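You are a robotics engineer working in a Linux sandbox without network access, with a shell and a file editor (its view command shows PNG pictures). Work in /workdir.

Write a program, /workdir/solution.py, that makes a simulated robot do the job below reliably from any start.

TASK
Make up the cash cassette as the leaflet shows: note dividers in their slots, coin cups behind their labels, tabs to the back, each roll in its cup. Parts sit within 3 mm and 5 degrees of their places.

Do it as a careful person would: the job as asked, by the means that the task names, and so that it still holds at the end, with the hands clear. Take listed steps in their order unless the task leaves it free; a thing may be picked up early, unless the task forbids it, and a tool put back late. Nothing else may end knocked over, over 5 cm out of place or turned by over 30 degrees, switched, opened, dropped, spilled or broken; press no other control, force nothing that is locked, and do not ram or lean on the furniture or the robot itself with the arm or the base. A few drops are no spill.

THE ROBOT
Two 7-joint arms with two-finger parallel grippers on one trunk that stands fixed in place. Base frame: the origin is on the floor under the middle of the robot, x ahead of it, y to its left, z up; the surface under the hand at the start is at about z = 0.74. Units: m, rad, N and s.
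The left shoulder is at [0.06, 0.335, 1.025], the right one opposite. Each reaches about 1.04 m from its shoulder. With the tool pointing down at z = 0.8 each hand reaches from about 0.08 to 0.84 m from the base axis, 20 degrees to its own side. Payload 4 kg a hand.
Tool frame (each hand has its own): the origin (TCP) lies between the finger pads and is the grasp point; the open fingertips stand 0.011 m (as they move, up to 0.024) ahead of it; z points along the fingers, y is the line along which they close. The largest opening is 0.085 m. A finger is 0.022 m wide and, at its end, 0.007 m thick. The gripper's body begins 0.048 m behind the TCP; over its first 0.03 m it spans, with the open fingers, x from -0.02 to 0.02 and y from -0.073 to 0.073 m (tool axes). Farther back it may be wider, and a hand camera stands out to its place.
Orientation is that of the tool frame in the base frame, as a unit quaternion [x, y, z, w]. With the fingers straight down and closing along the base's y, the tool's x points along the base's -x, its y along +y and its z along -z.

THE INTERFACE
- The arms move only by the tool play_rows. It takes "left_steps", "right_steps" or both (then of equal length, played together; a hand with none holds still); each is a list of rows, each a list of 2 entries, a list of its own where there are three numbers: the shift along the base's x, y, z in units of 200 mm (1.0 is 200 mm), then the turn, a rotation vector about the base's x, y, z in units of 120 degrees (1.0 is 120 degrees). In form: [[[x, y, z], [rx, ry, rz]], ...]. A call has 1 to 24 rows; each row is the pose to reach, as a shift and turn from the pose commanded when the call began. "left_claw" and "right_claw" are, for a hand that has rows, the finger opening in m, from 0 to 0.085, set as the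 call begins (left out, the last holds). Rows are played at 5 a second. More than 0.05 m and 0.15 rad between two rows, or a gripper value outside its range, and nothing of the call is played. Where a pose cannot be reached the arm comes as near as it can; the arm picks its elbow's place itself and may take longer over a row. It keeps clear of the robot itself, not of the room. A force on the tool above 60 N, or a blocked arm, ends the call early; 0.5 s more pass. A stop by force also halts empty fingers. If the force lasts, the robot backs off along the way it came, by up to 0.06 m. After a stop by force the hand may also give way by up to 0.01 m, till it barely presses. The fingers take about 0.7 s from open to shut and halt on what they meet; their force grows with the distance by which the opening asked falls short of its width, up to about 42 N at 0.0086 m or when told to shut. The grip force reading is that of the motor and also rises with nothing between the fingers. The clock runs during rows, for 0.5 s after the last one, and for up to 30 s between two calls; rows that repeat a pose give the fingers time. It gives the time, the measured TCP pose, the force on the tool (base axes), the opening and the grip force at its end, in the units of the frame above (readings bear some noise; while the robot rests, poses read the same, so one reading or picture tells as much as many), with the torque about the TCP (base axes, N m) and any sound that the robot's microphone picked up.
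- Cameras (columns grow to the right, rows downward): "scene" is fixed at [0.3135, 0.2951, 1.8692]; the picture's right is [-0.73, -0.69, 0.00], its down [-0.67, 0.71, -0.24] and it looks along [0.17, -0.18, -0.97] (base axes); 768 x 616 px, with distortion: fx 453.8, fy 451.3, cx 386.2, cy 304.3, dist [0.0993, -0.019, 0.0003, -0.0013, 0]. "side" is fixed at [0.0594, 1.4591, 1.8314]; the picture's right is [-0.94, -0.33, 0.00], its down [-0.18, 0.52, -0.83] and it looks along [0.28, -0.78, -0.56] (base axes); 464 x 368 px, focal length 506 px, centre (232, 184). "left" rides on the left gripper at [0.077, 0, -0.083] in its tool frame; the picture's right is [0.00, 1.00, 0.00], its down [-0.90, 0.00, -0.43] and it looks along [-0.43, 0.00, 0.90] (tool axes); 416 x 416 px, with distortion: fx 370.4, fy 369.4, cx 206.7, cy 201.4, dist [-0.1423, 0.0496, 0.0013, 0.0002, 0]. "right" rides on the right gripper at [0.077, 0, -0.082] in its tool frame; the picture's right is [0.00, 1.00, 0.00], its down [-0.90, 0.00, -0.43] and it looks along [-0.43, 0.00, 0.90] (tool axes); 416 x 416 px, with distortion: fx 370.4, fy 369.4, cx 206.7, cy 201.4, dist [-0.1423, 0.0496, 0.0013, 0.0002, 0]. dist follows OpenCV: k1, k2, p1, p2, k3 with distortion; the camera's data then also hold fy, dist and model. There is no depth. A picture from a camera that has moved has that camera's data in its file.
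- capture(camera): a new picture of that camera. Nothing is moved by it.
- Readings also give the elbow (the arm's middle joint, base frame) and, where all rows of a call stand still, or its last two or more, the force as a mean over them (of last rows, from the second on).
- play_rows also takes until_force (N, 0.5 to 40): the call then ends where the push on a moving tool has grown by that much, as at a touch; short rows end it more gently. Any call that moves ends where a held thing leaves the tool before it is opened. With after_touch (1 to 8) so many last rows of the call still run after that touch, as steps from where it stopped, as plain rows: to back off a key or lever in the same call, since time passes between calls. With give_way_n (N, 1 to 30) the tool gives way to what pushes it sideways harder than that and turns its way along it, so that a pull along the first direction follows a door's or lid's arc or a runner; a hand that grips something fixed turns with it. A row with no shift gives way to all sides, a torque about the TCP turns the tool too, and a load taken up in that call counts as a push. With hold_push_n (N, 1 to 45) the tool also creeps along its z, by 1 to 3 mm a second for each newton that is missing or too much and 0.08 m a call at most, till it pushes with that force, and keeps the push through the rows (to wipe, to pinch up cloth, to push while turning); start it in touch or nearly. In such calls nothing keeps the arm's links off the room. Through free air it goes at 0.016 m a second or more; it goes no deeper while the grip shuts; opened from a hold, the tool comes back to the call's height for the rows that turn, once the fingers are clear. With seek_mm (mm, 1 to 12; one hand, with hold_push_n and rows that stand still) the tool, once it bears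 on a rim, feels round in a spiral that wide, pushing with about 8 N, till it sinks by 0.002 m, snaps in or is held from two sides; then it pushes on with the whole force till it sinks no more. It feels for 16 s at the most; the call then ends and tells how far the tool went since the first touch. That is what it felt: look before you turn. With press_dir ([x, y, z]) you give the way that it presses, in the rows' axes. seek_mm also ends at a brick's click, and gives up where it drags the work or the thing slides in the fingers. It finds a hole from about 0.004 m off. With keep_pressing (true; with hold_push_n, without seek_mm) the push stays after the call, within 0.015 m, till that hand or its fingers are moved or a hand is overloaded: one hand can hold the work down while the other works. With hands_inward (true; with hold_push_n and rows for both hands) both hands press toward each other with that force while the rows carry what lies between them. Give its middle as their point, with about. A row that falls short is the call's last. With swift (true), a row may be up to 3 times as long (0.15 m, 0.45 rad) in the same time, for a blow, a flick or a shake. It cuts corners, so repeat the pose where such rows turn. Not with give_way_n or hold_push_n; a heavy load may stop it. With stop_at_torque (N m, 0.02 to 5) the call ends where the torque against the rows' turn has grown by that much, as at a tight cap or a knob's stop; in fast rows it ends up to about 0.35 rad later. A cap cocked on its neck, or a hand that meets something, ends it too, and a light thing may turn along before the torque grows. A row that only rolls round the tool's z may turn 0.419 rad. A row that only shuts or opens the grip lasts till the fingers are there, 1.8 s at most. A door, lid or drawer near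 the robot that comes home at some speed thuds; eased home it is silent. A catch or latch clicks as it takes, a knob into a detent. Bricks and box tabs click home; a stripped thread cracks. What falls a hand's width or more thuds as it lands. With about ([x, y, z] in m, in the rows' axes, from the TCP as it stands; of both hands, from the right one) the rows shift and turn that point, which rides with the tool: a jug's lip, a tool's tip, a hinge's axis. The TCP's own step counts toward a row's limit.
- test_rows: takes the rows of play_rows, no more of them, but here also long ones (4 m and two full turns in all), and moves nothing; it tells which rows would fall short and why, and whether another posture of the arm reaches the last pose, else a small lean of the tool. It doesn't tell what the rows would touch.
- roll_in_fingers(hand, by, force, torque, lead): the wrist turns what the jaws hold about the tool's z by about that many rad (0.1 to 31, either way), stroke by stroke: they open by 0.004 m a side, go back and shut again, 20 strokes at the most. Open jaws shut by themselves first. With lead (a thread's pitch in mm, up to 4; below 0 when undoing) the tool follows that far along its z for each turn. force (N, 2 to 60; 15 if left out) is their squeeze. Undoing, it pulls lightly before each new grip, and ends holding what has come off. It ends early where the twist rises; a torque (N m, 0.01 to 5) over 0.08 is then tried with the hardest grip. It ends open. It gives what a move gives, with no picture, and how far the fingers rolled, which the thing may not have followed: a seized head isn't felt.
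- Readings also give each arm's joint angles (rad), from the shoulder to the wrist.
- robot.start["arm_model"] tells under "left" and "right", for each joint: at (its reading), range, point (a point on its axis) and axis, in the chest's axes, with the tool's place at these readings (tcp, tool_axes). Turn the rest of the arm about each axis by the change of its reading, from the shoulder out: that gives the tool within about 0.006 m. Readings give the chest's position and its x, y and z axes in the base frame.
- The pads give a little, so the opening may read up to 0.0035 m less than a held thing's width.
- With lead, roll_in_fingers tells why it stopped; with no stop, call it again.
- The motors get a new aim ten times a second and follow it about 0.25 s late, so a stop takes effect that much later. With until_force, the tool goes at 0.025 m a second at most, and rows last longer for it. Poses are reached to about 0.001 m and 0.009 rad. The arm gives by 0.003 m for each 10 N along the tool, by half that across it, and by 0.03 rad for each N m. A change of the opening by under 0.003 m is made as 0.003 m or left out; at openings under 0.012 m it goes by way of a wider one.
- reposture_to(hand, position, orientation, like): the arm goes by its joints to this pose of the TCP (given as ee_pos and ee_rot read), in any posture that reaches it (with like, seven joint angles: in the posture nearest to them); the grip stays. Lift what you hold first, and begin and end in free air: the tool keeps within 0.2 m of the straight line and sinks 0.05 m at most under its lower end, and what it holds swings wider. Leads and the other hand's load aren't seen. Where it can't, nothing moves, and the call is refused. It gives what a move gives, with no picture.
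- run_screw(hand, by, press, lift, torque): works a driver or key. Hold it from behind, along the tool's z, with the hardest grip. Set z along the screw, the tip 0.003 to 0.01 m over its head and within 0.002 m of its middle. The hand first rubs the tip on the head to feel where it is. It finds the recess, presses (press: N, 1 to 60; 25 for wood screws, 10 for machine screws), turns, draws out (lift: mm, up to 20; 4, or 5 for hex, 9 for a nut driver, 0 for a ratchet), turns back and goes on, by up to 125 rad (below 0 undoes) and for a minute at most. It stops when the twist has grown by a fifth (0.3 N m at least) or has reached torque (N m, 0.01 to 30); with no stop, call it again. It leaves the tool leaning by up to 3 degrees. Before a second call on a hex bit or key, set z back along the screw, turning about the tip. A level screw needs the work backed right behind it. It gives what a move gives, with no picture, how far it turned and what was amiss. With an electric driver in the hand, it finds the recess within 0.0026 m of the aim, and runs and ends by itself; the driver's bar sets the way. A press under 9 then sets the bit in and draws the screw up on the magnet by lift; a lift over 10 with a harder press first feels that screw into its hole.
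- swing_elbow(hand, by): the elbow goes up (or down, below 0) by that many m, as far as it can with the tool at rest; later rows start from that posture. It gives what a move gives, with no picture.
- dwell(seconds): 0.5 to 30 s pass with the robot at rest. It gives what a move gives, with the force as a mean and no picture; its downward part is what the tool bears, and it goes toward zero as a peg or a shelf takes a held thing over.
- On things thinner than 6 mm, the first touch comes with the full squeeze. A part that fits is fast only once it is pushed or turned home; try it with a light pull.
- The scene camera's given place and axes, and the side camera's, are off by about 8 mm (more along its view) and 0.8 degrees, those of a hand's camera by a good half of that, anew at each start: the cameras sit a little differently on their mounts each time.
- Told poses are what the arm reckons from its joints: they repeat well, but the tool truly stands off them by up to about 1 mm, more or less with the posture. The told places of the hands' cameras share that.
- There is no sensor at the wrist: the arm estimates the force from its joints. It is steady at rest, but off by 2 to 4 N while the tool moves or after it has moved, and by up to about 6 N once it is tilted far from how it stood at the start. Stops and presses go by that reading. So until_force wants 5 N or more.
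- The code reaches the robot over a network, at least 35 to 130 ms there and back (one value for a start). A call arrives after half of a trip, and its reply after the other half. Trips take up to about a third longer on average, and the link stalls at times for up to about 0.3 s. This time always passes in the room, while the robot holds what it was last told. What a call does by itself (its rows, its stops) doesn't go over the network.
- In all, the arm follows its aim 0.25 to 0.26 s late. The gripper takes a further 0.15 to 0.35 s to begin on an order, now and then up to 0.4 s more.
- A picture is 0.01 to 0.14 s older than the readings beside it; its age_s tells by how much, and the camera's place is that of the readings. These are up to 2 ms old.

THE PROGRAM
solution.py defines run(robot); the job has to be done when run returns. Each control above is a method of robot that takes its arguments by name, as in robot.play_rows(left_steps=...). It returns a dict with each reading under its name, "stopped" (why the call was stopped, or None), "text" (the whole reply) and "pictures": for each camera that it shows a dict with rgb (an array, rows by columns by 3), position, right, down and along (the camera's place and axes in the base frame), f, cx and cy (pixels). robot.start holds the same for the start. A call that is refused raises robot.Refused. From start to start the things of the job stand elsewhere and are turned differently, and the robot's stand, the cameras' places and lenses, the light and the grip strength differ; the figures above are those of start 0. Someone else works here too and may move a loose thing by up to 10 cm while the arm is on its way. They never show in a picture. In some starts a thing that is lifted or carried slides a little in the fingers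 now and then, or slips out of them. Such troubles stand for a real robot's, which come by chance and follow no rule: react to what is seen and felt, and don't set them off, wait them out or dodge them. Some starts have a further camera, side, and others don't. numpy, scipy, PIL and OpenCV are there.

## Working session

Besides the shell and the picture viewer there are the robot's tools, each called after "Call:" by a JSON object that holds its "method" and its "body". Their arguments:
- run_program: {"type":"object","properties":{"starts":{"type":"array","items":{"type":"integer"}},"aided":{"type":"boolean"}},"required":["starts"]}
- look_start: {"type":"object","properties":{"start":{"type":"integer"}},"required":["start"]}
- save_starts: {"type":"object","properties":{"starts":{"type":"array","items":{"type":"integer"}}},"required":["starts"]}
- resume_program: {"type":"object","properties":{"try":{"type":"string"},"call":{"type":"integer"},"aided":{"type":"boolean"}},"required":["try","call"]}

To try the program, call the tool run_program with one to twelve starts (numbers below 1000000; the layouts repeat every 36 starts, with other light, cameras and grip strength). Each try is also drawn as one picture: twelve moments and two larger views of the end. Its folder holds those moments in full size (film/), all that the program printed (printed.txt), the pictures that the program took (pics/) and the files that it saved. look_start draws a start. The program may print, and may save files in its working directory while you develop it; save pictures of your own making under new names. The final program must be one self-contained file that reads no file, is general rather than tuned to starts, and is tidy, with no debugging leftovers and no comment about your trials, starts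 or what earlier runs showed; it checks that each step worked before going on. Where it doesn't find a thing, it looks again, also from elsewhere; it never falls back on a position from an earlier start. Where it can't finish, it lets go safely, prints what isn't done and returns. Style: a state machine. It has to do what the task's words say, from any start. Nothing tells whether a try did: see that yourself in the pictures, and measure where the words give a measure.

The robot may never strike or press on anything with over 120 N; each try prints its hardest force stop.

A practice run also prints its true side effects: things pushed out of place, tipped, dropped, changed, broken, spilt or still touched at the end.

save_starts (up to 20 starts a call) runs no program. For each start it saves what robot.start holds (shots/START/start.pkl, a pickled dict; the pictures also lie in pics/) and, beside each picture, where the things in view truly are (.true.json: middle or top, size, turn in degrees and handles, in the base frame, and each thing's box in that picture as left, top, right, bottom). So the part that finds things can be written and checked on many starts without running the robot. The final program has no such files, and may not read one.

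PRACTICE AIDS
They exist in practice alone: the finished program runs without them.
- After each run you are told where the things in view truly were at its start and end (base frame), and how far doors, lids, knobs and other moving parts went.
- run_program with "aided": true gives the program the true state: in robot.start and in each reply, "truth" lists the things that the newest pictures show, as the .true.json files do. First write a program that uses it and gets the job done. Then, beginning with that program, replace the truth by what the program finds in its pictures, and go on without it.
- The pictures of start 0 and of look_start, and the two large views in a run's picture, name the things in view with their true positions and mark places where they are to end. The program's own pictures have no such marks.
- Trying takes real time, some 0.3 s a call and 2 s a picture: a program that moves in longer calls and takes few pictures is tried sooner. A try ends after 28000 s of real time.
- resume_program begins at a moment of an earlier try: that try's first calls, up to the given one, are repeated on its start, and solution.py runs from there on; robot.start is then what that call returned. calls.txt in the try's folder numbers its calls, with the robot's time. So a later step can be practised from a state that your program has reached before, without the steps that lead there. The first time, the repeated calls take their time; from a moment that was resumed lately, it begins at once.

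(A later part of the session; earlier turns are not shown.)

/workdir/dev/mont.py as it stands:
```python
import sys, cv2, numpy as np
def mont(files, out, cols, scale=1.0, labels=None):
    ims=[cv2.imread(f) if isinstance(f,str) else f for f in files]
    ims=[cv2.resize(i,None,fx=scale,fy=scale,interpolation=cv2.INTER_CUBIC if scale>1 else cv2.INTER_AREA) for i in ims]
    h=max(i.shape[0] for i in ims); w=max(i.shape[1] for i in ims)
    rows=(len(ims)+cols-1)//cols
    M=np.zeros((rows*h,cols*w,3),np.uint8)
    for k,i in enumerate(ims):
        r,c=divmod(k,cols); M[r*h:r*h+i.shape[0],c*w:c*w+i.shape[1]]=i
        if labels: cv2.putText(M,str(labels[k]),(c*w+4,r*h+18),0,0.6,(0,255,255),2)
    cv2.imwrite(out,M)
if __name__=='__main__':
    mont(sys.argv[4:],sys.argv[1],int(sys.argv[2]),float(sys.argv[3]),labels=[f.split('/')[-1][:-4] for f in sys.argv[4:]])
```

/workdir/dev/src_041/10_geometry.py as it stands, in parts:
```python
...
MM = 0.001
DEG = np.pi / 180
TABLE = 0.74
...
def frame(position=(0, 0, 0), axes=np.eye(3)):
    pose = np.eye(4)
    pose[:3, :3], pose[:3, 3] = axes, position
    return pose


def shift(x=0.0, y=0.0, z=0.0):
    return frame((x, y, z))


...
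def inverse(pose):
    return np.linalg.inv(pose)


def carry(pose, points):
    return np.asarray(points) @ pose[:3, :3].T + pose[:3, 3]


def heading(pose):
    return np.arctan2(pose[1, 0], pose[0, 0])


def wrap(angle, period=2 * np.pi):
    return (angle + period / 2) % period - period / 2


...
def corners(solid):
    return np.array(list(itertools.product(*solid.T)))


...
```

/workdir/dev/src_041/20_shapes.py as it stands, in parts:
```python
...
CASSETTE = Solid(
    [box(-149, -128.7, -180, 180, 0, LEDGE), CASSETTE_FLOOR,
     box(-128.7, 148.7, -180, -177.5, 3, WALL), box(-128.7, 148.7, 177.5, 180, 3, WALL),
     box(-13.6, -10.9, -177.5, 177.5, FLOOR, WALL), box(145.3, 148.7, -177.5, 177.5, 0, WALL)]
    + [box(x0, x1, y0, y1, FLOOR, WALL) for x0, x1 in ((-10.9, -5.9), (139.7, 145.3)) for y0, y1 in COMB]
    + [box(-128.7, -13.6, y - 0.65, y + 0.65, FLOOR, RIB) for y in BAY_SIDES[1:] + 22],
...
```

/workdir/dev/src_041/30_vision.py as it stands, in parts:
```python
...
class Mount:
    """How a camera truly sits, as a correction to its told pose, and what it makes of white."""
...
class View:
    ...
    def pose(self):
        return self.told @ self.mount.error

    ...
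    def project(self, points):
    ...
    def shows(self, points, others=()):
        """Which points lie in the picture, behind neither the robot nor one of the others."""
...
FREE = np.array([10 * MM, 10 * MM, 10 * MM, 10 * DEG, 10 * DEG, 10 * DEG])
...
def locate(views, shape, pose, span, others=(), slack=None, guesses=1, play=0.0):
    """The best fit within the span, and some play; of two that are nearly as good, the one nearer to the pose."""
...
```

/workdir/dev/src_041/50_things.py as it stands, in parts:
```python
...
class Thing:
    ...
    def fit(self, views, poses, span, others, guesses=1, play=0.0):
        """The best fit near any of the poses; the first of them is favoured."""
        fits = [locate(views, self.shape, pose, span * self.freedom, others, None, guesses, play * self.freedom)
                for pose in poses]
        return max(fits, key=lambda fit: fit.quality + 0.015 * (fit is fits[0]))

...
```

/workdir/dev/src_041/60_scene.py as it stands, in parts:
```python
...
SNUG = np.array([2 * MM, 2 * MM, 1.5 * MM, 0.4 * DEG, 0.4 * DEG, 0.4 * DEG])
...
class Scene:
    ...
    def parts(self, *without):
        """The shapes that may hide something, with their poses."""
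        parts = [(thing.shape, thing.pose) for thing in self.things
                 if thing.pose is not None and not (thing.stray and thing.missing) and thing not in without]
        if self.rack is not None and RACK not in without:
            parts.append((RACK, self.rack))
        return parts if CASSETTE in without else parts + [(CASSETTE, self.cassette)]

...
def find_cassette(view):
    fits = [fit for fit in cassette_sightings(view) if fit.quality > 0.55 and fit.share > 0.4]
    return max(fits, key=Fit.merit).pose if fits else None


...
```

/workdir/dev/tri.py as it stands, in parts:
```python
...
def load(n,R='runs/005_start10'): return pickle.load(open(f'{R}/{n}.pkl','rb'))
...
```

Call:
{"method": "run_program", "body": {"starts": [144,145,146,147,148,149,150,151,152,153,154,155]}}

```text
start 144: the program ran to its end; ended at 1029 s after 486 calls; force stops 0; side effects: none; picture: runs/041_start144/film.png
truly, at the start (base frame, m): note divider middle [0.723, -0.311, 0.769], turned -127.0 degrees; note divider middle [0.748, -0.33, 0.769], turned -127.0 degrees; note divider middle [0.774, -0.349, 0.769], turned -127.0 degrees; one cent cup middle [0.645, 0.301, 0.767], turned -88.0 degrees; two cent cup middle [0.465, 0.457, 0.767], turned -68.0 degrees; five cent cup middle [0.499, 0.364, 0.767], turned -90.0 degrees; ten cent cup middle [0.461, 0.239, 0.767], turned -95.0 degrees; twenty cent cup middle [0.721, 0.374, 0.767], turned -87.0 degrees; fifty cent cup middle [0.634, 0.485, 0.767], turned -95.0 degrees; one euro cup middle [0.485, 0.302, 0.767], turned -89.0 degrees; two euro cup middle [0.65, 0.23, 0.767], turned -97.0 degrees; one cent roll middle [0.461, -0.36, 0.758], turned -97.0 degrees; two cent roll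 middle [0.566, -0.422, 0.76], turned -97.0 degrees; five cent roll middle [0.584, -0.274, 0.761], turned -97.0 degrees; ten cent roll middle [0.467, -0.309, 0.76], turned -97.0 degrees; twenty cent roll middle [0.572, -0.373, 0.761], turned -97.0 degrees
truly, at the end (base frame, m): note divider middle [0.647, -0.088, 0.771], turned -180.0 degrees; note divider middle [0.647, 0.0, 0.771], turned 180.0 degrees; note divider middle [0.647, 0.088, 0.771], turned -180.0 degrees; one cent cup middle [0.508, 0.154, 0.774], turned -90.0 degrees; two cent cup middle [0.508, 0.11, 0.774], turned -90.0 degrees; five cent cup middle [0.509, 0.066, 0.774], turned -90.0 degrees; ten cent cup middle [0.508, 0.022, 0.774], turned -90.0 degrees; twenty cent cup middle [0.508, -0.022, 0.774], turned -90.0 degrees; fifty cent cup middle [0.508, -0.066, 0.774], turned -90.0 degrees; one euro cup middle [0.508, -0.11, 0.774], turned -90.0 degrees; two euro cup middle [0.508, -0.154, 0.774], turned -90.0 degrees; one cent roll middle [0.508, 0.153, 0.759], turned -90.0 degrees; two cent roll middle [0.509, 0.108, 0.761], turned -90.0 degrees; five cent roll middle [0.508, 0.066, 0.762], turned -90.0 degrees; ten cent roll middle [0.508, 0.021, 0.761], turned -91.0 degrees; twenty cent roll middle [0.508, -0.022, 0.762], turned -89.0 degrees
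The cassette is made up.

start 145: the program ran to its end; ended at 1075 s after 515 calls; force stops 0; side effects: none; picture: runs/041_start145/film.png
truly, at the start (base frame, m): note divider middle [0.853, -0.315, 0.769], turned -82.0 degrees; note divider middle [0.885, -0.31, 0.769], turned -82.0 degrees; note divider middle [0.917, -0.306, 0.769], turned -82.0 degrees; one cent cup middle [0.738, 0.31, 0.767], turned -88.0 degrees; two cent cup middle [0.599, 0.491, 0.767], turned -80.0 degrees; five cent cup middle [0.598, 0.407, 0.767], turned -79.0 degrees; ten cent cup middle [0.559, 0.219, 0.767], turned -92.0 degrees; twenty cent cup middle [0.841, 0.371, 0.767], turned -86.0 degrees; fifty cent cup middle [0.748, 0.446, 0.767], turned -74.0 degrees; one euro cup middle [0.567, 0.295, 0.767], turned -84.0 degrees; two euro cup middle [0.758, 0.226, 0.767], turned -93.0 degrees; one cent roll middle [0.575, -0.345, 0.758], turned -87.0 degrees; two cent roll middle [0.689, -0.387, 0.76], turned -87.0 degrees; five cent roll middle [0.681, -0.238, 0.761], turned -87.0 degrees; ten cent roll middle [0.572, -0.294, 0.76], turned -87.0 degrees; twenty cent roll middle [0.687, -0.338, 0.761], turned -87.0 degrees
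truly, at the end (base frame, m): note divider middle [0.746, -0.087, 0.771], turned 0.0 degrees; note divider middle [0.747, 0.001, 0.771], turned 0.0 degrees; note divider middle [0.746, 0.089, 0.771], turned 0.0 degrees; one cent cup middle [0.608, 0.155, 0.774], turned -90.0 degrees; two cent cup middle [0.607, 0.11, 0.774], turned -90.0 degrees; five cent cup middle [0.608, 0.066, 0.774], turned -90.0 degrees; ten cent cup middle [0.608, 0.022, 0.774], turned -90.0 degrees; twenty cent cup middle [0.608, -0.022, 0.774], turned -90.0 degrees; fifty cent cup middle [0.608, -0.066, 0.774], turned -90.0 degrees; one euro cup middle [0.608, -0.11, 0.774], turned -90.0 degrees; two euro cup middle [0.608, -0.154, 0.774], turned -90.0 degrees; one cent roll middle [0.608, 0.154, 0.759], turned -90.0 degrees; two cent roll middle [0.608, 0.108, 0.761], turned -90.0 degrees; five cent roll middle [0.608, 0.066, 0.762], turned -90.0 degrees; ten cent roll middle [0.608, 0.021, 0.761], turned -90.0 degrees; twenty cent roll middle [0.608, -0.023, 0.762], turned -90.0 degrees
The cassette is made up.

start 146: the program ran to its end; ended at 1074 s after 520 calls; force stops 0; side effects: none; picture: runs/041_start146/film.png
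truly, at the start (base frame, m): note divider middle [0.651, -0.406, 0.769], turned -98.0 degrees; note divider middle [0.683, -0.41, 0.769], turned -98.0 degrees; note divider middle [0.715, -0.414, 0.769], turned -98.0 degrees; one cent cup middle [0.602, 0.246, 0.767], turned -92.0 degrees; two cent cup middle [0.437, 0.403, 0.767], turned -76.0 degrees; five cent cup middle [0.409, 0.325, 0.767], turned 92.0 degrees; ten cent cup middle [0.452, 0.175, 0.767], turned -91.0 degrees; twenty cent cup middle [0.58, 0.321, 0.767], turned -79.0 degrees; fifty cent cup middle [0.642, 0.429, 0.767], turned -89.0 degrees; one euro cup middle [0.422, 0.235, 0.767], turned -85.0 degrees; two euro cup middle [0.591, 0.174, 0.767], turned -89.0 degrees; one cent roll middle [0.426, -0.394, 0.758], turned -87.0 degrees; two cent roll middle [0.541, -0.435, 0.76], turned -87.0 degrees; five cent roll middle [0.532, -0.286, 0.761], turned -87.0 degrees; ten cent roll middle [0.423, -0.342, 0.76], turned -87.0 degrees; twenty cent roll middle [0.538, -0.386, 0.761], turned -87.0 degrees
truly, at the end (base frame, m): note divider middle [0.596, -0.137, 0.771], turned -180.0 degrees; note divider middle [0.596, -0.05, 0.771], turned -180.0 degrees; note divider middle [0.596, 0.039, 0.771], turned -180.0 degrees; one cent cup middle [0.458, 0.104, 0.774], turned -90.0 degrees; two cent cup middle [0.458, 0.06, 0.774], turned -90.0 degrees; five cent cup middle [0.458, 0.016, 0.774], turned -90.0 degrees; ten cent cup middle [0.459, -0.028, 0.774], turned -90.0 degrees; twenty cent cup middle [0.458, -0.071, 0.774], turned -90.0 degrees; fifty cent cup middle [0.458, -0.116, 0.774], turned -90.0 degrees; one euro cup middle [0.458, -0.16, 0.774], turned -90.0 degrees; two euro cup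 middle [0.458, -0.203, 0.774], turned -90.0 degrees; one cent roll middle [0.458, 0.103, 0.759], turned -90.0 degrees; two cent roll middle [0.458, 0.06, 0.761], turned -90.0 degrees; five cent roll middle [0.457, 0.016, 0.762], turned -89.0 degrees; ten cent roll middle [0.458, -0.029, 0.761], turned -90.0 degrees; twenty cent roll middle [0.457, -0.07, 0.762], turned -90.0 degrees
The cassette is made up.

start 147: the program ran to its end; ended at 1188 s after 558 calls; force stops 0; side effects: none; picture: runs/041_start147/film.png
truly, at the start (base frame, m): note divider middle [0.745, -0.33, 0.769], turned -104.0 degrees; note divider middle [0.776, -0.338, 0.769], turned -104.0 degrees; note divider middle [0.807, -0.346, 0.769], turned -104.0 degrees; one cent cup middle [0.686, 0.249, 0.767], turned -87.0 degrees; two cent cup middle [0.543, 0.429, 0.767], turned -116.0 degrees; five cent cup middle [0.505, 0.338, 0.767], turned -86.0 degrees; ten cent cup middle [0.544, 0.189, 0.767], turned -89.0 degrees; twenty cent cup middle [0.686, 0.325, 0.767], turned -84.0 degrees; fifty cent cup middle [0.695, 0.398, 0.767], turned -103.0 degrees; one euro cup middle [0.512, 0.256, 0.767], turned -80.0 degrees; two euro cup middle [0.677, 0.182, 0.767], turned -85.0 degrees; one cent roll middle [0.52, -0.419, 0.758], turned -97.0 degrees; two cent roll middle [0.626, -0.48, 0.76], turned -97.0 degrees; five cent roll middle [0.643, -0.331, 0.761], turned -97.0 degrees; ten cent roll middle [0.526, -0.368, 0.76], turned -97.0 degrees; twenty cent roll middle [0.632, -0.431, 0.761], turned -97.0 degrees
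truly, at the end (base frame, m): note divider middle [0.697, -0.137, 0.771], turned 180.0 degrees; note divider middle [0.697, -0.049, 0.771], turned -180.0 degrees; note divider middle [0.697, 0.038, 0.771], turned 180.0 degrees; one cent cup middle [0.558, 0.104, 0.774], turned -90.0 degrees; two cent cup middle [0.558, 0.06, 0.774], turned -90.0 degrees; five cent cup middle [0.558, 0.017, 0.774], turned -90.0 degrees; ten cent cup middle [0.559, -0.028, 0.774], turned -90.0 degrees; twenty cent cup middle [0.558, -0.071, 0.774], turned -90.0 degrees; fifty cent cup middle [0.558, -0.115, 0.774], turned -90.0 degrees; one euro cup middle [0.558, -0.16, 0.774], turned -90.0 degrees; two euro cup middle [0.559, -0.203, 0.774], turned -90.0 degrees; one cent roll middle [0.558, 0.104, 0.759], turned -91.0 degrees; two cent roll middle [0.558, 0.061, 0.761], turned -90.0 degrees; five cent roll middle [0.558, 0.016, 0.762], turned -89.0 degrees; ten cent roll middle [0.558, -0.028, 0.761], turned -91.0 degrees; twenty cent roll middle [0.558, -0.07, 0.762], turned -90.0 degrees
The cassette is made up.

start 148: the program ran to its end; ended at 1282 s after 602 calls; force stops 0; side effects: none; picture: runs/041_start148/film.png
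truly, at the start (base frame, m): note divider middle [0.725, -0.199, 0.769], turned -76.0 degrees; note divider middle [0.756, -0.191, 0.769], turned -76.0 degrees; note divider middle [0.787, -0.183, 0.769], turned -76.0 degrees; one cent cup middle [0.617, 0.399, 0.767], turned -89.0 degrees; two cent cup middle [0.498, 0.569, 0.767], turned -88.0 degrees; five cent cup middle [0.475, 0.478, 0.767], turned -70.0 degrees; ten cent cup middle [0.461, 0.331, 0.767], turned -86.0 degrees; twenty cent cup middle [0.719, 0.468, 0.767], turned -76.0 degrees; fifty cent cup middle [0.687, 0.548, 0.767], turned -84.0 degrees; one euro cup middle [0.477, 0.395, 0.767], turned -85.0 degrees; two euro cup middle [0.655, 0.326, 0.767], turned -88.0 degrees; one cent roll middle [0.477, -0.238, 0.758], turned -89.0 degrees; two cent roll middle [0.59, -0.284, 0.76], turned -89.0 degrees; five cent roll middle [0.587, -0.135, 0.761], turned -89.0 degrees; ten cent roll middle [0.476, -0.187, 0.76], turned -89.0 degrees; twenty cent roll middle [0.589, -0.235, 0.761], turned -89.0 degrees
truly, at the end (base frame, m): note divider middle [0.647, 0.012, 0.771], turned -180.0 degrees; note divider middle [0.646, 0.1, 0.771], turned -180.0 degrees; note divider middle [0.646, 0.188, 0.771], turned 0.0 degrees; one cent cup middle [0.508, 0.254, 0.774], turned -90.0 degrees; two cent cup middle [0.508, 0.21, 0.774], turned -90.0 degrees; five cent cup middle [0.508, 0.166, 0.774], turned -90.0 degrees; ten cent cup middle [0.509, 0.122, 0.774], turned -90.0 degrees; twenty cent cup middle [0.508, 0.078, 0.774], turned -90.0 degrees; fifty cent cup middle [0.508, 0.034, 0.774], turned -90.0 degrees; one euro cup middle [0.508, -0.01, 0.774], turned -90.0 degrees; two euro cup middle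 [0.508, -0.054, 0.774], turned -90.0 degrees; one cent roll middle [0.508, 0.253, 0.759], turned 90.0 degrees; two cent roll middle [0.508, 0.21, 0.761], turned -90.0 degrees; five cent roll middle [0.508, 0.167, 0.762], turned -89.0 degrees; ten cent roll middle [0.507, 0.124, 0.761], turned -90.0 degrees; twenty cent roll middle [0.507, 0.078, 0.762], turned -90.0 degrees
The cassette is made up.

start 149: the program ran to its end; ended at 1216 s after 572 calls; force stops 0; side effects: none; picture: runs/041_start149/film.png
truly, at the start (base frame, m): note divider middle [0.665, -0.324, 0.769], turned -77.0 degrees; note divider middle [0.696, -0.316, 0.769], turned -77.0 degrees; note divider middle [0.727, -0.309, 0.769], turned -77.0 degrees; one cent cup middle [0.619, 0.308, 0.767], turned -90.0 degrees; two cent cup middle [0.411, 0.488, 0.767], turned -54.0 degrees; five cent cup middle [0.425, 0.379, 0.767], turned -91.0 degrees; ten cent cup middle [0.43, 0.233, 0.767], turned -99.0 degrees; twenty cent cup middle [0.589, 0.374, 0.767], turned -92.0 degrees; fifty cent cup middle [0.687, 0.444, 0.767], turned -89.0 degrees; one euro cup middle [0.431, 0.315, 0.767], turned -87.0 degrees; two euro cup middle [0.638, 0.224, 0.767], turned -88.0 degrees; one cent roll middle [0.419, -0.354, 0.758], turned -85.0 degrees; two cent roll middle [0.535, -0.393, 0.76], turned -85.0 degrees; five cent roll middle [0.522, -0.244, 0.761], turned -85.0 degrees; ten cent roll middle [0.415, -0.303, 0.76], turned -85.0 degrees; twenty cent roll middle [0.531, -0.344, 0.761], turned -85.0 degrees
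truly, at the end (base frame, m): note divider middle [0.597, -0.088, 0.771], turned 180.0 degrees; note divider middle [0.596, 0.0, 0.771], turned -180.0 degrees; note divider middle [0.596, 0.089, 0.771], turned -180.0 degrees; one cent cup middle [0.457, 0.154, 0.774], turned -90.0 degrees; two cent cup middle [0.458, 0.11, 0.774], turned -90.0 degrees; five cent cup middle [0.459, 0.066, 0.774], turned -90.0 degrees; ten cent cup middle [0.457, 0.022, 0.774], turned -90.0 degrees; twenty cent cup middle [0.458, -0.022, 0.774], turned -90.0 degrees; fifty cent cup middle [0.458, -0.065, 0.774], turned -90.0 degrees; one euro cup middle [0.458, -0.11, 0.774], turned -90.0 degrees; two euro cup middle [0.458, -0.153, 0.774], turned -90.0 degrees; one cent roll middle [0.456, 0.154, 0.759], turned -90.0 degrees; two cent roll middle [0.458, 0.11, 0.761], turned -90.0 degrees; five cent roll middle [0.459, 0.067, 0.762], turned -90.0 degrees; ten cent roll middle [0.457, 0.023, 0.761], turned -90.0 degrees; twenty cent roll middle [0.458, -0.021, 0.762], turned -89.0 degrees
The cassette is made up.

start 150: the program ran to its end; ended at 1073 s after 520 calls; force stops 0; side effects: none; picture: runs/041_start150/film.png
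truly, at the start (base frame, m): note divider middle [0.689, -0.262, 0.769], turned -75.0 degrees; note divider middle [0.72, -0.253, 0.769], turned -75.0 degrees; note divider middle [0.751, -0.245, 0.769], turned -75.0 degrees; one cent cup middle [0.657, 0.345, 0.767], turned -91.0 degrees; two cent cup middle [0.458, 0.526, 0.767], turned -90.0 degrees; five cent cup middle [0.491, 0.441, 0.767], turned -90.0 degrees; ten cent cup middle [0.469, 0.271, 0.767], turned -93.0 degrees; twenty cent cup middle [0.675, 0.41, 0.767], turned -85.0 degrees; fifty cent cup middle [0.713, 0.471, 0.767], turned -88.0 degrees; one euro cup middle [0.472, 0.343, 0.767], turned -88.0 degrees; two euro cup middle [0.615, 0.282, 0.767], turned -94.0 degrees; one cent roll middle [0.465, -0.287, 0.758], turned -91.0 degrees; two cent roll middle [0.577, -0.337, 0.76], turned -91.0 degrees; five cent roll middle [0.578, -0.187, 0.761], turned -91.0 degrees; ten cent roll middle [0.466, -0.236, 0.76], turned -91.0 degrees; twenty cent roll middle [0.577, -0.287, 0.761], turned -91.0 degrees
truly, at the end (base frame, m): note divider middle [0.647, -0.038, 0.771], turned -180.0 degrees; note divider middle [0.646, 0.05, 0.771], turned -180.0 degrees; note divider middle [0.646, 0.138, 0.771], turned 0.0 degrees; one cent cup middle [0.508, 0.204, 0.774], turned -90.0 degrees; two cent cup middle [0.508, 0.16, 0.774], turned -90.0 degrees; five cent cup middle [0.507, 0.116, 0.774], turned -90.0 degrees; ten cent cup middle [0.508, 0.072, 0.774], turned -90.0 degrees; twenty cent cup middle [0.508, 0.028, 0.774], turned -90.0 degrees; fifty cent cup middle [0.508, -0.016, 0.774], turned -90.0 degrees; one euro cup middle [0.508, -0.06, 0.774], turned -90.0 degrees; two euro cup middle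 [0.508, -0.104, 0.774], turned -90.0 degrees; one cent roll middle [0.508, 0.204, 0.759], turned -89.0 degrees; two cent roll middle [0.507, 0.158, 0.761], turned -90.0 degrees; five cent roll middle [0.508, 0.115, 0.762], turned -90.0 degrees; ten cent roll middle [0.509, 0.072, 0.761], turned -90.0 degrees; twenty cent roll middle [0.508, 0.028, 0.762], turned -90.0 degrees
The cassette is made up.

start 151: the program ran to its end; ended at 1007 s after 487 calls; force stops 0; side effects: none; picture: runs/041_start151/film.png
truly, at the start (base frame, m): note divider middle [0.76, -0.315, 0.769], turned -114.0 degrees; note divider middle [0.789, -0.329, 0.769], turned -114.0 degrees; note divider middle [0.818, -0.342, 0.769], turned -114.0 degrees; one cent cup middle [0.63, 0.302, 0.767], turned -87.0 degrees; two cent cup middle [0.466, 0.464, 0.767], turned -93.0 degrees; five cent cup middle [0.458, 0.377, 0.767], turned -72.0 degrees; ten cent cup middle [0.486, 0.226, 0.767], turned -98.0 degrees; twenty cent cup middle [0.672, 0.372, 0.767], turned -77.0 degrees; fifty cent cup middle [0.657, 0.477, 0.767], turned -108.0 degrees; one euro cup middle [0.489, 0.299, 0.767], turned -96.0 degrees; two euro cup middle [0.685, 0.236, 0.767], turned -91.0 degrees; one cent roll middle [0.463, -0.348, 0.758], turned -88.0 degrees; two cent roll middle [0.576, -0.394, 0.76], turned -88.0 degrees; five cent roll middle [0.572, -0.244, 0.761], turned -88.0 degrees; ten cent roll middle [0.462, -0.297, 0.76], turned -88.0 degrees; twenty cent roll middle [0.575, -0.344, 0.761], turned -88.0 degrees
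truly, at the end (base frame, m): note divider middle [0.646, -0.087, 0.771], turned -180.0 degrees; note divider middle [0.646, 0.001, 0.771], turned -180.0 degrees; note divider middle [0.646, 0.089, 0.771], turned -180.0 degrees; one cent cup middle [0.508, 0.155, 0.774], turned -90.0 degrees; two cent cup middle [0.508, 0.11, 0.774], turned -90.0 degrees; five cent cup middle [0.508, 0.066, 0.774], turned -90.0 degrees; ten cent cup middle [0.508, 0.022, 0.774], turned -90.0 degrees; twenty cent cup middle [0.509, -0.022, 0.774], turned -90.0 degrees; fifty cent cup middle [0.508, -0.066, 0.774], turned -90.0 degrees; one euro cup middle [0.508, -0.11, 0.774], turned -90.0 degrees; two euro cup middle [0.508, -0.154, 0.774], turned -90.0 degrees; one cent roll middle [0.508, 0.153, 0.759], turned -90.0 degrees; two cent roll middle [0.507, 0.111, 0.761], turned -90.0 degrees; five cent roll middle [0.507, 0.067, 0.762], turned -90.0 degrees; ten cent roll middle [0.508, 0.023, 0.761], turned -89.0 degrees; twenty cent roll middle [0.509, -0.021, 0.762], turned -90.0 degrees
The cassette is made up.

start 152: the program ran to its end; ended at 1099 s after 523 calls; force stops 0; side effects: none; picture: runs/041_start152/film.png
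truly, at the start (base frame, m): note divider middle [0.663, -0.287, 0.769], turned -103.0 degrees; note divider middle [0.694, -0.294, 0.769], turned -103.0 degrees; note divider middle [0.725, -0.301, 0.769], turned -103.0 degrees; one cent cup middle [0.574, 0.357, 0.767], turned -82.0 degrees; two cent cup middle [0.435, 0.523, 0.767], turned -83.0 degrees; five cent cup middle [0.423, 0.432, 0.767], turned -94.0 degrees; ten cent cup middle [0.419, 0.284, 0.767], turned -91.0 degrees; twenty cent cup middle [0.575, 0.426, 0.767], turned -87.0 degrees; fifty cent cup middle [0.641, 0.514, 0.767], turned -76.0 degrees; one euro cup middle [0.41, 0.362, 0.767], turned -98.0 degrees; two euro cup middle [0.601, 0.283, 0.767], turned -90.0 degrees; one cent roll middle [0.417, -0.293, 0.758], turned -94.0 degrees; two cent roll middle [0.525, -0.35, 0.76], turned -94.0 degrees; five cent roll middle [0.536, -0.201, 0.761], turned -94.0 degrees; ten cent roll middle [0.421, -0.242, 0.76], turned -94.0 degrees; twenty cent roll middle [0.529, -0.301, 0.761], turned -94.0 degrees
truly, at the end (base frame, m): note divider middle [0.596, -0.038, 0.771], turned -180.0 degrees; note divider middle [0.596, 0.05, 0.771], turned -180.0 degrees; note divider middle [0.596, 0.138, 0.771], turned 180.0 degrees; one cent cup middle [0.458, 0.204, 0.774], turned -90.0 degrees; two cent cup middle [0.458, 0.16, 0.774], turned -90.0 degrees; five cent cup middle [0.458, 0.117, 0.774], turned -90.0 degrees; ten cent cup middle [0.458, 0.072, 0.774], turned -90.0 degrees; twenty cent cup middle [0.458, 0.028, 0.774], turned -90.0 degrees; fifty cent cup middle [0.458, -0.016, 0.774], turned -90.0 degrees; one euro cup middle [0.458, -0.06, 0.774], turned -90.0 degrees; two euro cup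 middle [0.458, -0.104, 0.774], turned -90.0 degrees; one cent roll middle [0.458, 0.204, 0.759], turned -90.0 degrees; two cent roll middle [0.458, 0.161, 0.761], turned -89.0 degrees; five cent roll middle [0.458, 0.117, 0.762], turned -91.0 degrees; ten cent roll middle [0.459, 0.071, 0.761], turned -91.0 degrees; twenty cent roll middle [0.458, 0.028, 0.762], turned -90.0 degrees
The cassette is made up.

start 153: the program ran to its end; ended at 1260 s after 610 calls; force stops 0; side effects: none; picture: runs/041_start153/film.png
truly, at the start (base frame, m): note divider middle [0.782, -0.26, 0.769], turned -85.0 degrees; note divider middle [0.814, -0.257, 0.769], turned -85.0 degrees; note divider middle [0.846, -0.254, 0.769], turned -85.0 degrees; one cent cup middle [0.761, 0.397, 0.767], turned -95.0 degrees; two cent cup middle [0.579, 0.551, 0.767], turned -99.0 degrees; five cent cup middle [0.584, 0.473, 0.767], turned -81.0 degrees; ten cent cup middle [0.574, 0.342, 0.767], turned -92.0 degrees; twenty cent cup middle [0.758, 0.471, 0.767], turned -88.0 degrees; fifty cent cup middle [0.774, 0.557, 0.767], turned -58.0 degrees; one euro cup middle [0.586, 0.403, 0.767], turned -87.0 degrees; two euro cup middle [0.767, 0.329, 0.767], turned -93.0 degrees; one cent roll middle [0.564, -0.233, 0.758], turned -96.0 degrees; two cent roll middle [0.671, -0.292, 0.76], turned -96.0 degrees; five cent roll middle [0.685, -0.143, 0.761], turned -96.0 degrees; ten cent roll middle [0.569, -0.182, 0.76], turned -96.0 degrees; twenty cent roll middle [0.676, -0.243, 0.761], turned -96.0 degrees
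truly, at the end (base frame, m): note divider middle [0.747, 0.012, 0.771], turned -180.0 degrees; note divider middle [0.746, 0.1, 0.771], turned -180.0 degrees; note divider middle [0.746, 0.188, 0.771], turned -180.0 degrees; one cent cup middle [0.608, 0.254, 0.774], turned -90.0 degrees; two cent cup middle [0.607, 0.21, 0.774], turned -90.0 degrees; five cent cup middle [0.609, 0.166, 0.774], turned -90.0 degrees; ten cent cup middle [0.608, 0.122, 0.774], turned -90.0 degrees; twenty cent cup middle [0.608, 0.078, 0.774], turned -90.0 degrees; fifty cent cup middle [0.608, 0.034, 0.774], turned -90.0 degrees; one euro cup middle [0.607, -0.01, 0.774], turned -90.0 degrees; two euro cup middle [0.609, -0.054, 0.774], turned -90.0 degrees; one cent roll middle [0.607, 0.255, 0.759], turned 90.0 degrees; two cent roll middle [0.608, 0.208, 0.76], turned -90.0 degrees; five cent roll middle [0.609, 0.166, 0.762], turned -89.0 degrees; ten cent roll middle [0.608, 0.121, 0.761], turned -90.0 degrees; twenty cent roll middle [0.608, 0.077, 0.762], turned -89.0 degrees
The cassette is made up.

start 154: the program ran to its end; ended at 1029 s after 493 calls; force stops 0; side effects: none; picture: runs/041_start154/film.png
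truly, at the start (base frame, m): note divider middle [0.71, -0.271, 0.769], turned -97.0 degrees; note divider middle [0.742, -0.275, 0.769], turned -97.0 degrees; note divider middle [0.774, -0.278, 0.769], turned -97.0 degrees; one cent cup middle [0.632, 0.349, 0.767], turned -96.0 degrees; two cent cup middle [0.463, 0.537, 0.767], turned -74.0 degrees; five cent cup middle [0.501, 0.452, 0.767], turned -98.0 degrees; ten cent cup middle [0.488, 0.28, 0.767], turned -99.0 degrees; twenty cent cup middle [0.682, 0.427, 0.767], turned 90.0 degrees; fifty cent cup middle [0.659, 0.508, 0.767], turned -99.0 degrees; one euro cup middle [0.481, 0.382, 0.767], turned -96.0 degrees; two euro cup middle [0.682, 0.28, 0.767], turned -86.0 degrees; one cent roll middle [0.48, -0.294, 0.758], turned -91.0 degrees; two cent roll middle [0.591, -0.344, 0.76], turned -91.0 degrees; five cent roll middle [0.593, -0.194, 0.761], turned -91.0 degrees; ten cent roll middle [0.48, -0.243, 0.76], turned -91.0 degrees; twenty cent roll middle [0.592, -0.294, 0.761], turned -91.0 degrees
truly, at the end (base frame, m): note divider middle [0.646, -0.038, 0.771], turned -180.0 degrees; note divider middle [0.647, 0.05, 0.771], turned 180.0 degrees; note divider middle [0.646, 0.138, 0.771], turned 180.0 degrees; one cent cup middle [0.508, 0.204, 0.774], turned -90.0 degrees; two cent cup middle [0.508, 0.16, 0.774], turned -90.0 degrees; five cent cup middle [0.509, 0.116, 0.774], turned -90.0 degrees; ten cent cup middle [0.508, 0.072, 0.774], turned -90.0 degrees; twenty cent cup middle [0.508, 0.028, 0.774], turned -90.0 degrees; fifty cent cup middle [0.508, -0.016, 0.774], turned -90.0 degrees; one euro cup middle [0.508, -0.06, 0.774], turned -90.0 degrees; two euro cup middle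 [0.507, -0.104, 0.774], turned -90.0 degrees; one cent roll middle [0.509, 0.204, 0.759], turned -90.0 degrees; two cent roll middle [0.507, 0.159, 0.761], turned -90.0 degrees; five cent roll middle [0.508, 0.116, 0.762], turned -90.0 degrees; ten cent roll middle [0.507, 0.073, 0.761], turned -90.0 degrees; twenty cent roll middle [0.507, 0.029, 0.762], turned -89.0 degrees
The cassette is made up.

start 155: the program ran to its end; ended at 997 s after 489 calls; force stops 0; side effects: none; picture: runs/041_start155/film.png
truly, at the start (base frame, m): note divider middle [0.729, -0.389, 0.769], turned -88.0 degrees; note divider middle [0.761, -0.388, 0.769], turned -88.0 degrees; note divider middle [0.793, -0.387, 0.769], turned -88.0 degrees; one cent cup middle [0.707, 0.257, 0.767], turned -90.0 degrees; two cent cup middle [0.543, 0.443, 0.767], turned -95.0 degrees; five cent cup middle [0.546, 0.33, 0.767], turned -82.0 degrees; ten cent cup middle [0.515, 0.19, 0.767], turned -93.0 degrees; twenty cent cup middle [0.713, 0.323, 0.767], turned -86.0 degrees; fifty cent cup middle [0.741, 0.413, 0.767], turned -121.0 degrees; one euro cup middle [0.557, 0.264, 0.767], turned -91.0 degrees; two euro cup middle [0.742, 0.188, 0.767], turned -102.0 degrees; one cent roll middle [0.51, -0.4, 0.758], turned -89.0 degrees; two cent roll middle [0.623, -0.445, 0.76], turned -89.0 degrees; five cent roll middle [0.62, -0.296, 0.761], turned -89.0 degrees; ten cent roll middle [0.509, -0.348, 0.76], turned -89.0 degrees; twenty cent roll middle [0.622, -0.396, 0.761], turned -89.0 degrees
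truly, at the end (base frame, m): note divider middle [0.696, -0.138, 0.771], turned 180.0 degrees; note divider middle [0.697, -0.049, 0.771], turned 0.0 degrees; note divider middle [0.697, 0.039, 0.771], turned 0.0 degrees; one cent cup middle [0.558, 0.104, 0.774], turned -90.0 degrees; two cent cup middle [0.558, 0.06, 0.774], turned -90.0 degrees; five cent cup middle [0.558, 0.017, 0.774], turned -90.0 degrees; ten cent cup middle [0.558, -0.028, 0.774], turned -90.0 degrees; twenty cent cup middle [0.558, -0.072, 0.774], turned -90.0 degrees; fifty cent cup middle [0.559, -0.116, 0.774], turned -90.0 degrees; one euro cup middle [0.558, -0.16, 0.774], turned -90.0 degrees; two euro cup middle [0.558, -0.204, 0.774], turned -90.0 degrees; one cent roll middle [0.558, 0.102, 0.759], turned -90.0 degrees; two cent roll middle [0.557, 0.06, 0.761], turned -90.0 degrees; five cent roll middle [0.557, 0.016, 0.762], turned -89.0 degrees; ten cent roll middle [0.558, -0.029, 0.761], turned -89.0 degrees; twenty cent roll middle [0.558, -0.072, 0.762], turned -89.0 degrees
The cassette is made up.
```

```bash
cd /workdir; ls runs/041_start148 runs/041_start148/film; ls runs/041_start148/pics | wc -l; ls runs/041_start148/pics | tail -30; tail -50 runs/041_start148/calls.txt | cut -c1-200
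```

```text
runs/041_start148:
calls.txt
film
film.png
pics
printed.txt
solution.py

runs/041_start148/film:
00_0s.png
01_51s.png
02_104s.png
03_139s.png
04_205s.png
05_292s.png
06_417s.png
07_598s.png
08_830s.png
09_972s.png
10_1138s.png
11_1282s.png
464
623_right.json
623_right.png
628_left.json
628_left.png
629_right.json
629_right.png
632_right.json
632_right.png
634_right.json
634_right.png
636_right.json
636_right.png
638_right.json
638_right.png
640_right.json
640_right.png
642_right.json
642_right.png
644_right.json
644_right.png
646_right.json
646_right.png
648_right.json
648_right.png
651_right.json
651_right.png
653_right.json
653_right.png
655_right.json
655_right.png
553 1185.5 s capture
554 1185.6 s capture
555 1190.0 s play_rows
556 1192.0 s play_rows
557 1192.1 s capture
558 1194.8 s play_rows
559 1194.9 s capture
560 1198.4 s play_rows
561 1199.8 s play_rows
562 1201.9 s play_rows
563 1205.7 s play_rows
564 1209.5 s play_rows
565 1213.3 s play_rows
566 1213.4 s capture
567 1213.5 s capture
568 1217.5 s play_rows
569 1217.6 s capture
570 1217.7 s capture
571 1221.4 s play_rows
572 1223.0 s play_rows
573 1224.4 s play_rows
574 1226.6 s play_rows
575 1226.7 s capture
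576 1226.8 s capture
577 1231.1 s play_rows
578 1233.5 s play_rows
579 1233.6 s capture
580 1235.4 s play_rows
581 1235.5 s capture
582 1237.7 s play_rows
583 1237.8 s capture
584 1242.6 s play_rows
585 1242.7 s capture
586 1245.1 s play_rows
587 1245.2 s capture
588 1247.4 s play_rows
589 1247.5 s capture
590 1252.1 s play_rows
591 1252.2 s capture
592 1254.7 s play_rows
593 1254.7 s capture
594 1257.0 s play_rows
595 1257.0 s capture
596 1266.8 s play_rows
597 1266.9 s capture
598 1268.9 s play_rows
599 1269.0 s capture
600 1271.0 s play_rows
601 1271.1 s capture
602 1281.9 s play_rows
```

View /workdir/runs/041_start148/film.png

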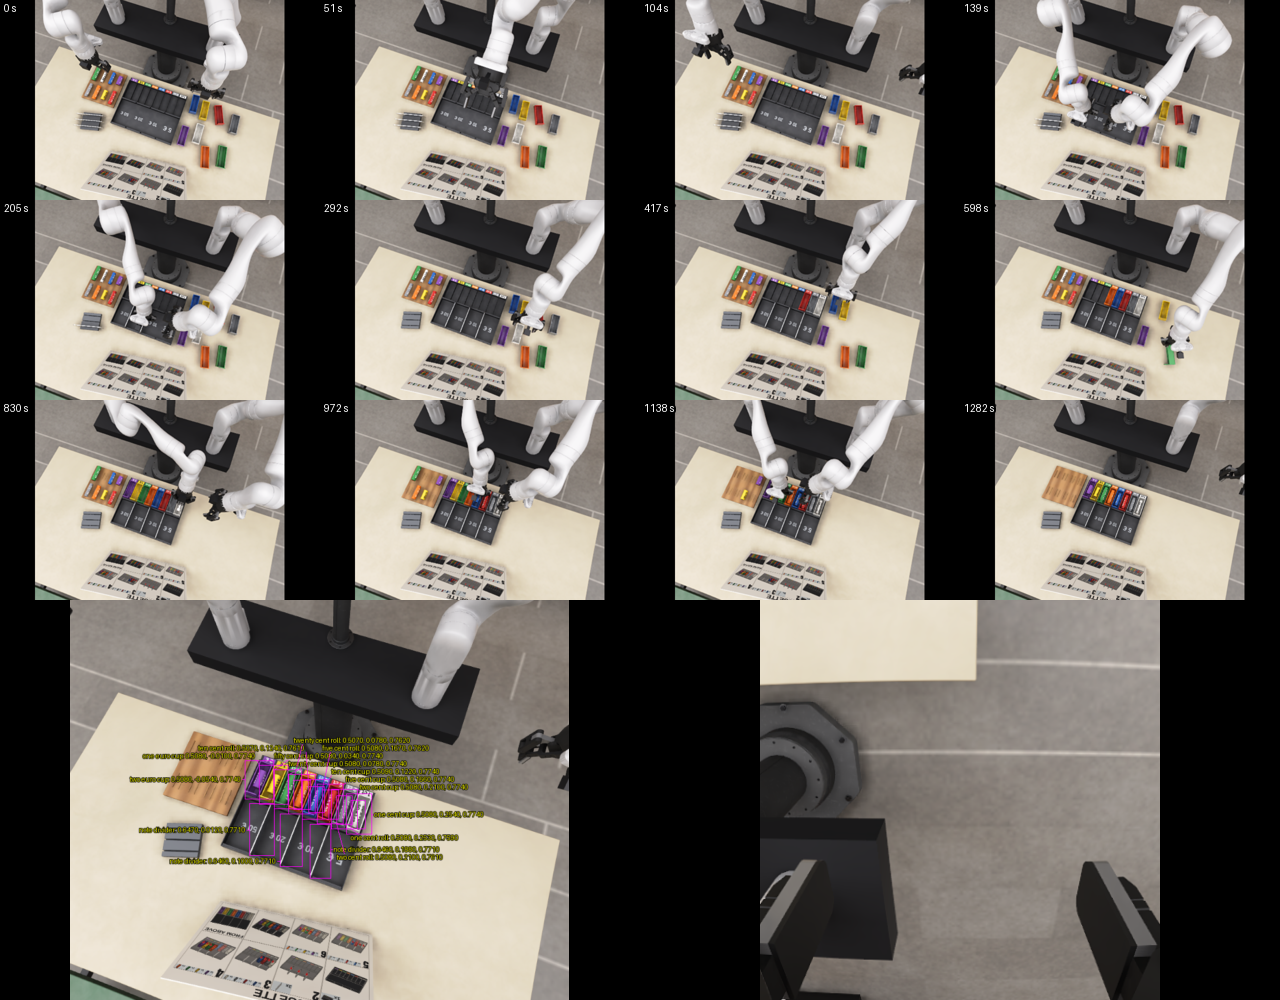

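```bash
cd /workdir/dev && cat ../runs/041_start148/pics/655_right.json; echo; grep -n "def mont" -A12 lib.py; grep -n "def draw" -A12 lib.py; head -12 lib.py
```

```text
{"position": [0.5696, -0.1129, 1.0294], "right": [-0.0366, -0.935, -0.3529], "down": [-0.977, -0.0408, 0.2094], "along": [-0.2103, 0.3524, -0.9119], "f": 370.4, "cx": 206.7, "cy": 201.4, "fy": 369.4, "dist": [-0.1423, 0.0496, 0.0013, 0.0002, 0], "model": "radial", "age_s": 0.038}
9:def draw(v,items,sc=2,others=()):
10-    im=cv2.resize((getattr(v,'raw',v.rgb*255))[...,::-1].astype(np.uint8),None,fx=sc,fy=sc,interpolation=cv2.INTER_CUBIC)
11-    for sh,po in items:
12-        t=Trace(v,sh,po,2,others); g,w=t.matches()
13-        for p,gg,ww in zip(t.pixels,g,w):
14-            cv2.circle(im,tuple(np.rint(((p+.5)*sc-.5)*4).astype(int)),4,(0,200,0) if ww>0 and abs(gg)<1 else (255,0,255),-1,cv2.LINE_AA,2)
15-    return im
import glob,pickle,sys,os,time
sys.path.insert(0,'/workdir/dev')
from mont import mont
for _f in sorted(glob.glob('/workdir/src/[0-9]*.py')): exec(compile(open(_f).read(),_f,'exec'))
np.set_printoptions(suppress=True,precision=2,linewidth=200)
def loadv(run,name,mount,opening=0.085):
    p=pickle.load(open(f'/workdir/runs/{run}/{name}.pkl','rb')); v=View(p,mount)
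    v.tool=v.told@inverse(frame((0.0765,0,-0.0825),Rotation.from_matrix(np.c_[[0,1,0],[-0.9025,0,-0.431],[-0.431,0,0.9025]]).as_matrix())); v.opening=opening; v.raw=p['rgb']; return v
def draw(v,items,sc=2,others=()):
    im=cv2.resize((getattr(v,'raw',v.rgb*255))[...,::-1].astype(np.uint8),None,fx=sc,fy=sc,interpolation=cv2.INTER_CUBIC)
    for sh,po in items:
        t=Trace(v,sh,po,2,others); g,w=t.matches()
```

```bash
cd /workdir/dev && cat > ver.py <<'E'
from lib import *
import json
from multiprocessing import Pool
CAM=frame((0.0765,0,-0.0825),Rotation.from_matrix(np.c_[[0,1,0],[-0.9025,0,-0.431],[-0.431,0,0.9025]]).as_matrix())
def pic(f):
    p=json.load(open(f)); p['rgb']=cv2.imread(f[:-4]+'png')[...,::-1]
    told=frame(p['position'],Rotation.from_matrix(np.c_[p['right'],p['down'],p['along']]).as_matrix())
    v=View(p,Mount(),told@inverse(CAM),.085); v.raw=p['rgb']; v.f=f; return v
def pics(d): return sorted([f for f in glob.glob(d+'/pics/*.json') if f.endswith(('left.json','right.json'))],key=lambda f:int(os.path.basename(f).split('_')[0]))
def job(d):
    F=pics(d); cas=None
    for f in F[2:8]:
        cas=find_cassette(pic(f))
        if cas is not None: break
    cas=shift(round((cas[0,3]-.529)/.05)*.05+.529,round(cas[1,3]/.05)*.05,TABLE)
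    sc=Scene(cas,range(8))
    for t in sc.things: t.pose,t.missing,t.seated=t.seat,False,True
    V=[pic(f) for f in F[-12:]]; rolls=sc.things[-3:]
    V=[v for v in V if np.mean([v.shows(carry(t.pose,t.shape.core)).mean() for t in rolls])>.6]
    for v in V:
        f=locate([v],CASSETTE,cas,np.array([.012,.012,.008,0,0,.02]),sc.parts(CASSETTE),FREE,2); v.told=cas@inverse(f.pose)@v.told
    out=[]
    for t in rolls:
        f=t.fit(V,[t.seat],t.play,sc.parts(t),2,SNUG/2); o=(f.pose-t.seat)[:3,3]/MM
        out.append('%s %s %.0fdeg q%.2f'%(t.name[:-5],np.round(o,1),wrap(heading(f.pose)/DEG,180),f.quality))
    c=rolls[1].seat[:3,3]
    v=max(V,key=lambda v:np.mean([v.shows(carry(t.pose,corners(t.shape.bounds))).mean() for t in rolls])*3-np.linalg.norm((v.pose[:3,3]-c)[:2]*(1,2)))
    g=np.array([[c+(x,y,.01) for y in np.arange(.078,-.078,-.00065)] for x in np.arange(.07,-.085,-.00065)])
    p=v.project(g).astype(np.float32)
    return d.split('start')[1],out,cv2.remap(np.ascontiguousarray(v.raw[...,::-1]),p,None,cv2.INTER_CUBIC)
if __name__=='__main__':
    with Pool(2) as P: O=P.map(job,sorted(glob.glob('../runs/%s_start*'%sys.argv[1])))
    for n,o,_ in O: print(n,' | '.join(o))
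    mont([o[2] for o in O],'/workdir/view/a.png',4,1,[o[0] for o in O])
E
OMP_NUM_THREADS=1 python3 ver.py 041
```

```text
144 50 ct [1.4 0.1 1.4] -0deg q0.60 | 1 euro [0.4 0.5 0.7] 1deg q0.40 | 2 euro [ 0.8 -0.5  0.9] -0deg q0.44
145 50 ct [ 0.9 -0.7  1.4] -1deg q0.80 | 1 euro [ 0.8 -0.1  0.7] -1deg q0.70 | 2 euro [-0.   0.6  1.1] 1deg q0.69
146 50 ct [ 0.5 -1.3  1.4] -0deg q0.68 | 1 euro [ 0.6 -0.   0.8] 3deg q0.62 | 2 euro [-0.6  0.6  1.2] 1deg q0.68
147 50 ct [0.8 1.8 1. ] 0deg q0.74 | 1 euro [ 0.3 -0.1  0.9] -0deg q0.69 | 2 euro [-0.1  0.9  1.1] 1deg q0.67
148 50 ct [ 0.8 -0.4  1.3] 0deg q0.78 | 1 euro [-1.3 -0.5  0.8] -1deg q0.76 | 2 euro [-0.4 -1.3  0.4] -1deg q0.69
149 50 ct [-1.1 -0.3  1.4] -0deg q0.72 | 1 euro [0.2 0.1 1.1] -0deg q0.68 | 2 euro [-0.6  0.8  1.3] 0deg q0.75
150 50 ct [0.6 0.5 1.1] 0deg q0.75 | 1 euro [ 0.  -1.   0.7] 1deg q0.90 | 2 euro [-1.2  0.4  0.9] 1deg q0.84
151 50 ct [ 1.1 -0.7  1. ] 0deg q0.76 | 1 euro [-0.  -0.6  0.8] 2deg q0.74 | 2 euro [1.5 0.3 0.8] -1deg q0.62
152 50 ct [1.2 0.6 1.5] 1deg q0.63 | 1 euro [ 0.8 -0.4  1. ] -1deg q0.59 | 2 euro [0.1 0.5 1.2] 1deg q0.64
153 50 ct [ 1.  -0.6  1.1] 1deg q0.74 | 1 euro [-0.5 -0.1 -0.4] -0deg q0.72 | 2 euro [ 0.4 -0.3  0.5] 0deg q0.74
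154 50 ct [ 1.1 -0.2  1. ] -0deg q0.83 | 1 euro [0.9 0.  0.3] -2deg q0.87 | 2 euro [-1.2  0.2  0.7] -0deg q0.90
155 50 ct [1.  0.3 0.9] -0deg q0.80 | 1 euro [ 0.4 -0.7  0.9] -1deg q0.89 | 2 euro [ 0.3 -0.4  0.9] 1deg q0.89
```

View /workdir/view/a.png

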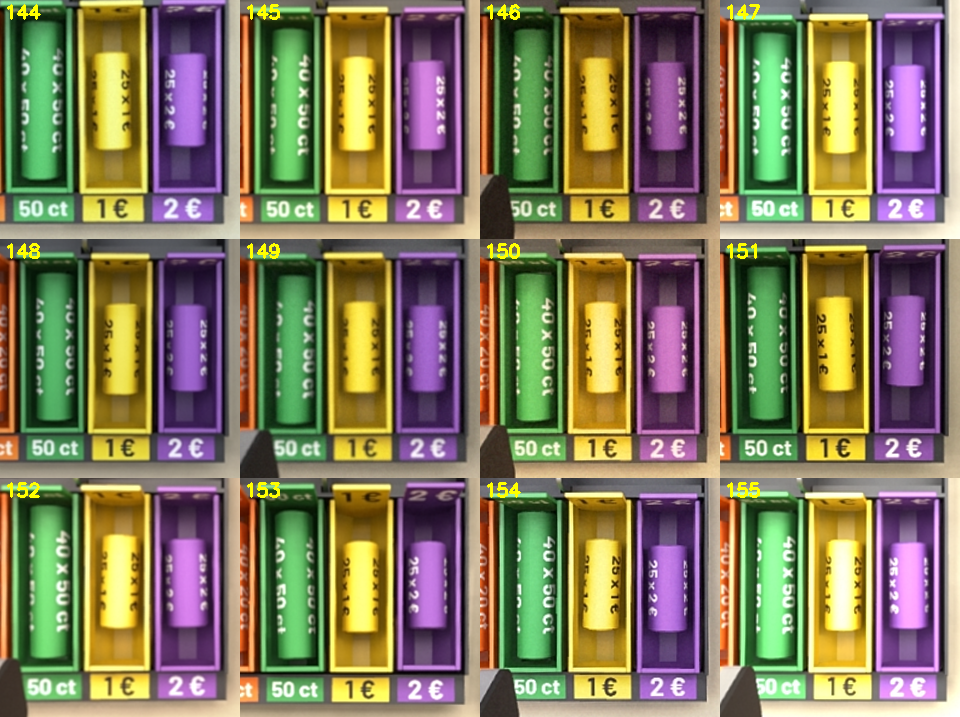

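```bash
cd /workdir/dev && cat > story.py <<'E'
from ver import *
ims=[];L=[]
for d in sorted(glob.glob('../runs/%s_start*'%sys.argv[1])):
    F=pics(d); J=[json.load(open(f)) for f in F]; A=np.array([j['along'] for j in J])
    T=[l.split()[1] for l in open(d+'/calls.txt') if 'capture' in l]; T=['0']*(len(F)-len(T))+T
    S=[i for i in range(len(F)-14) if -.55<A[i,1]<-.15 and abs(A[i+1,1])<.2 and .15<A[i+2,1]<.55 and len({f.split('_')[-1] for f in F[i:i+3]})==1]
    G=[]
    for i in S:
        if G and i-G[-1][-1]==3: G[-1].append(i)
        else: G.append([i])
    print(d.split('start')[1],len(F),[(T[g[0]],len(g)) for g in G])
    for g in G:
        ims.append(cv2.imread(F[g[0]+1][:-4]+'png')); L.append('%s %ss x%d'%(d.split('start')[1],T[g[0]].split('.')[0],len(g)))
if ims: mont(ims,'/workdir/view/a.png',5,.6,L)
E
python3 story.py 041
```

```text
144 185 [('28.7', 1), ('925.1', 1)]
145 194 [('28.8', 1)]
146 200 [('27.7', 1), ('785.0', 4)]
147 216 [('28.1', 1), ('307.5', 1), ('333.8', 1), ('374.2', 2), ('457.7', 2), ('748.8', 1), ('814.3', 3)]
148 230 [('30.2', 1), ('524.7', 2), ('663.6', 4), ('1020.9', 4)]
149 221 [('28.1', 1), ('582.7', 1), ('668.6', 3), ('823.1', 1), ('887.7', 4)]
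150 203 [('29.0', 1), ('706.9', 4), ('835.9', 1)]
151 185 [('29.9', 1), ('780.6', 1)]
152 200 [('27.7', 1), ('407.1', 1), ('481.6', 2), ('894.3', 1)]
153 229 [('28.1', 1), ('701.7', 1), ('799.6', 3), ('852.3', 1), ('920.6', 3)]
154 188 [('28.3', 1)]
155 186 [('27.4', 1)]
```

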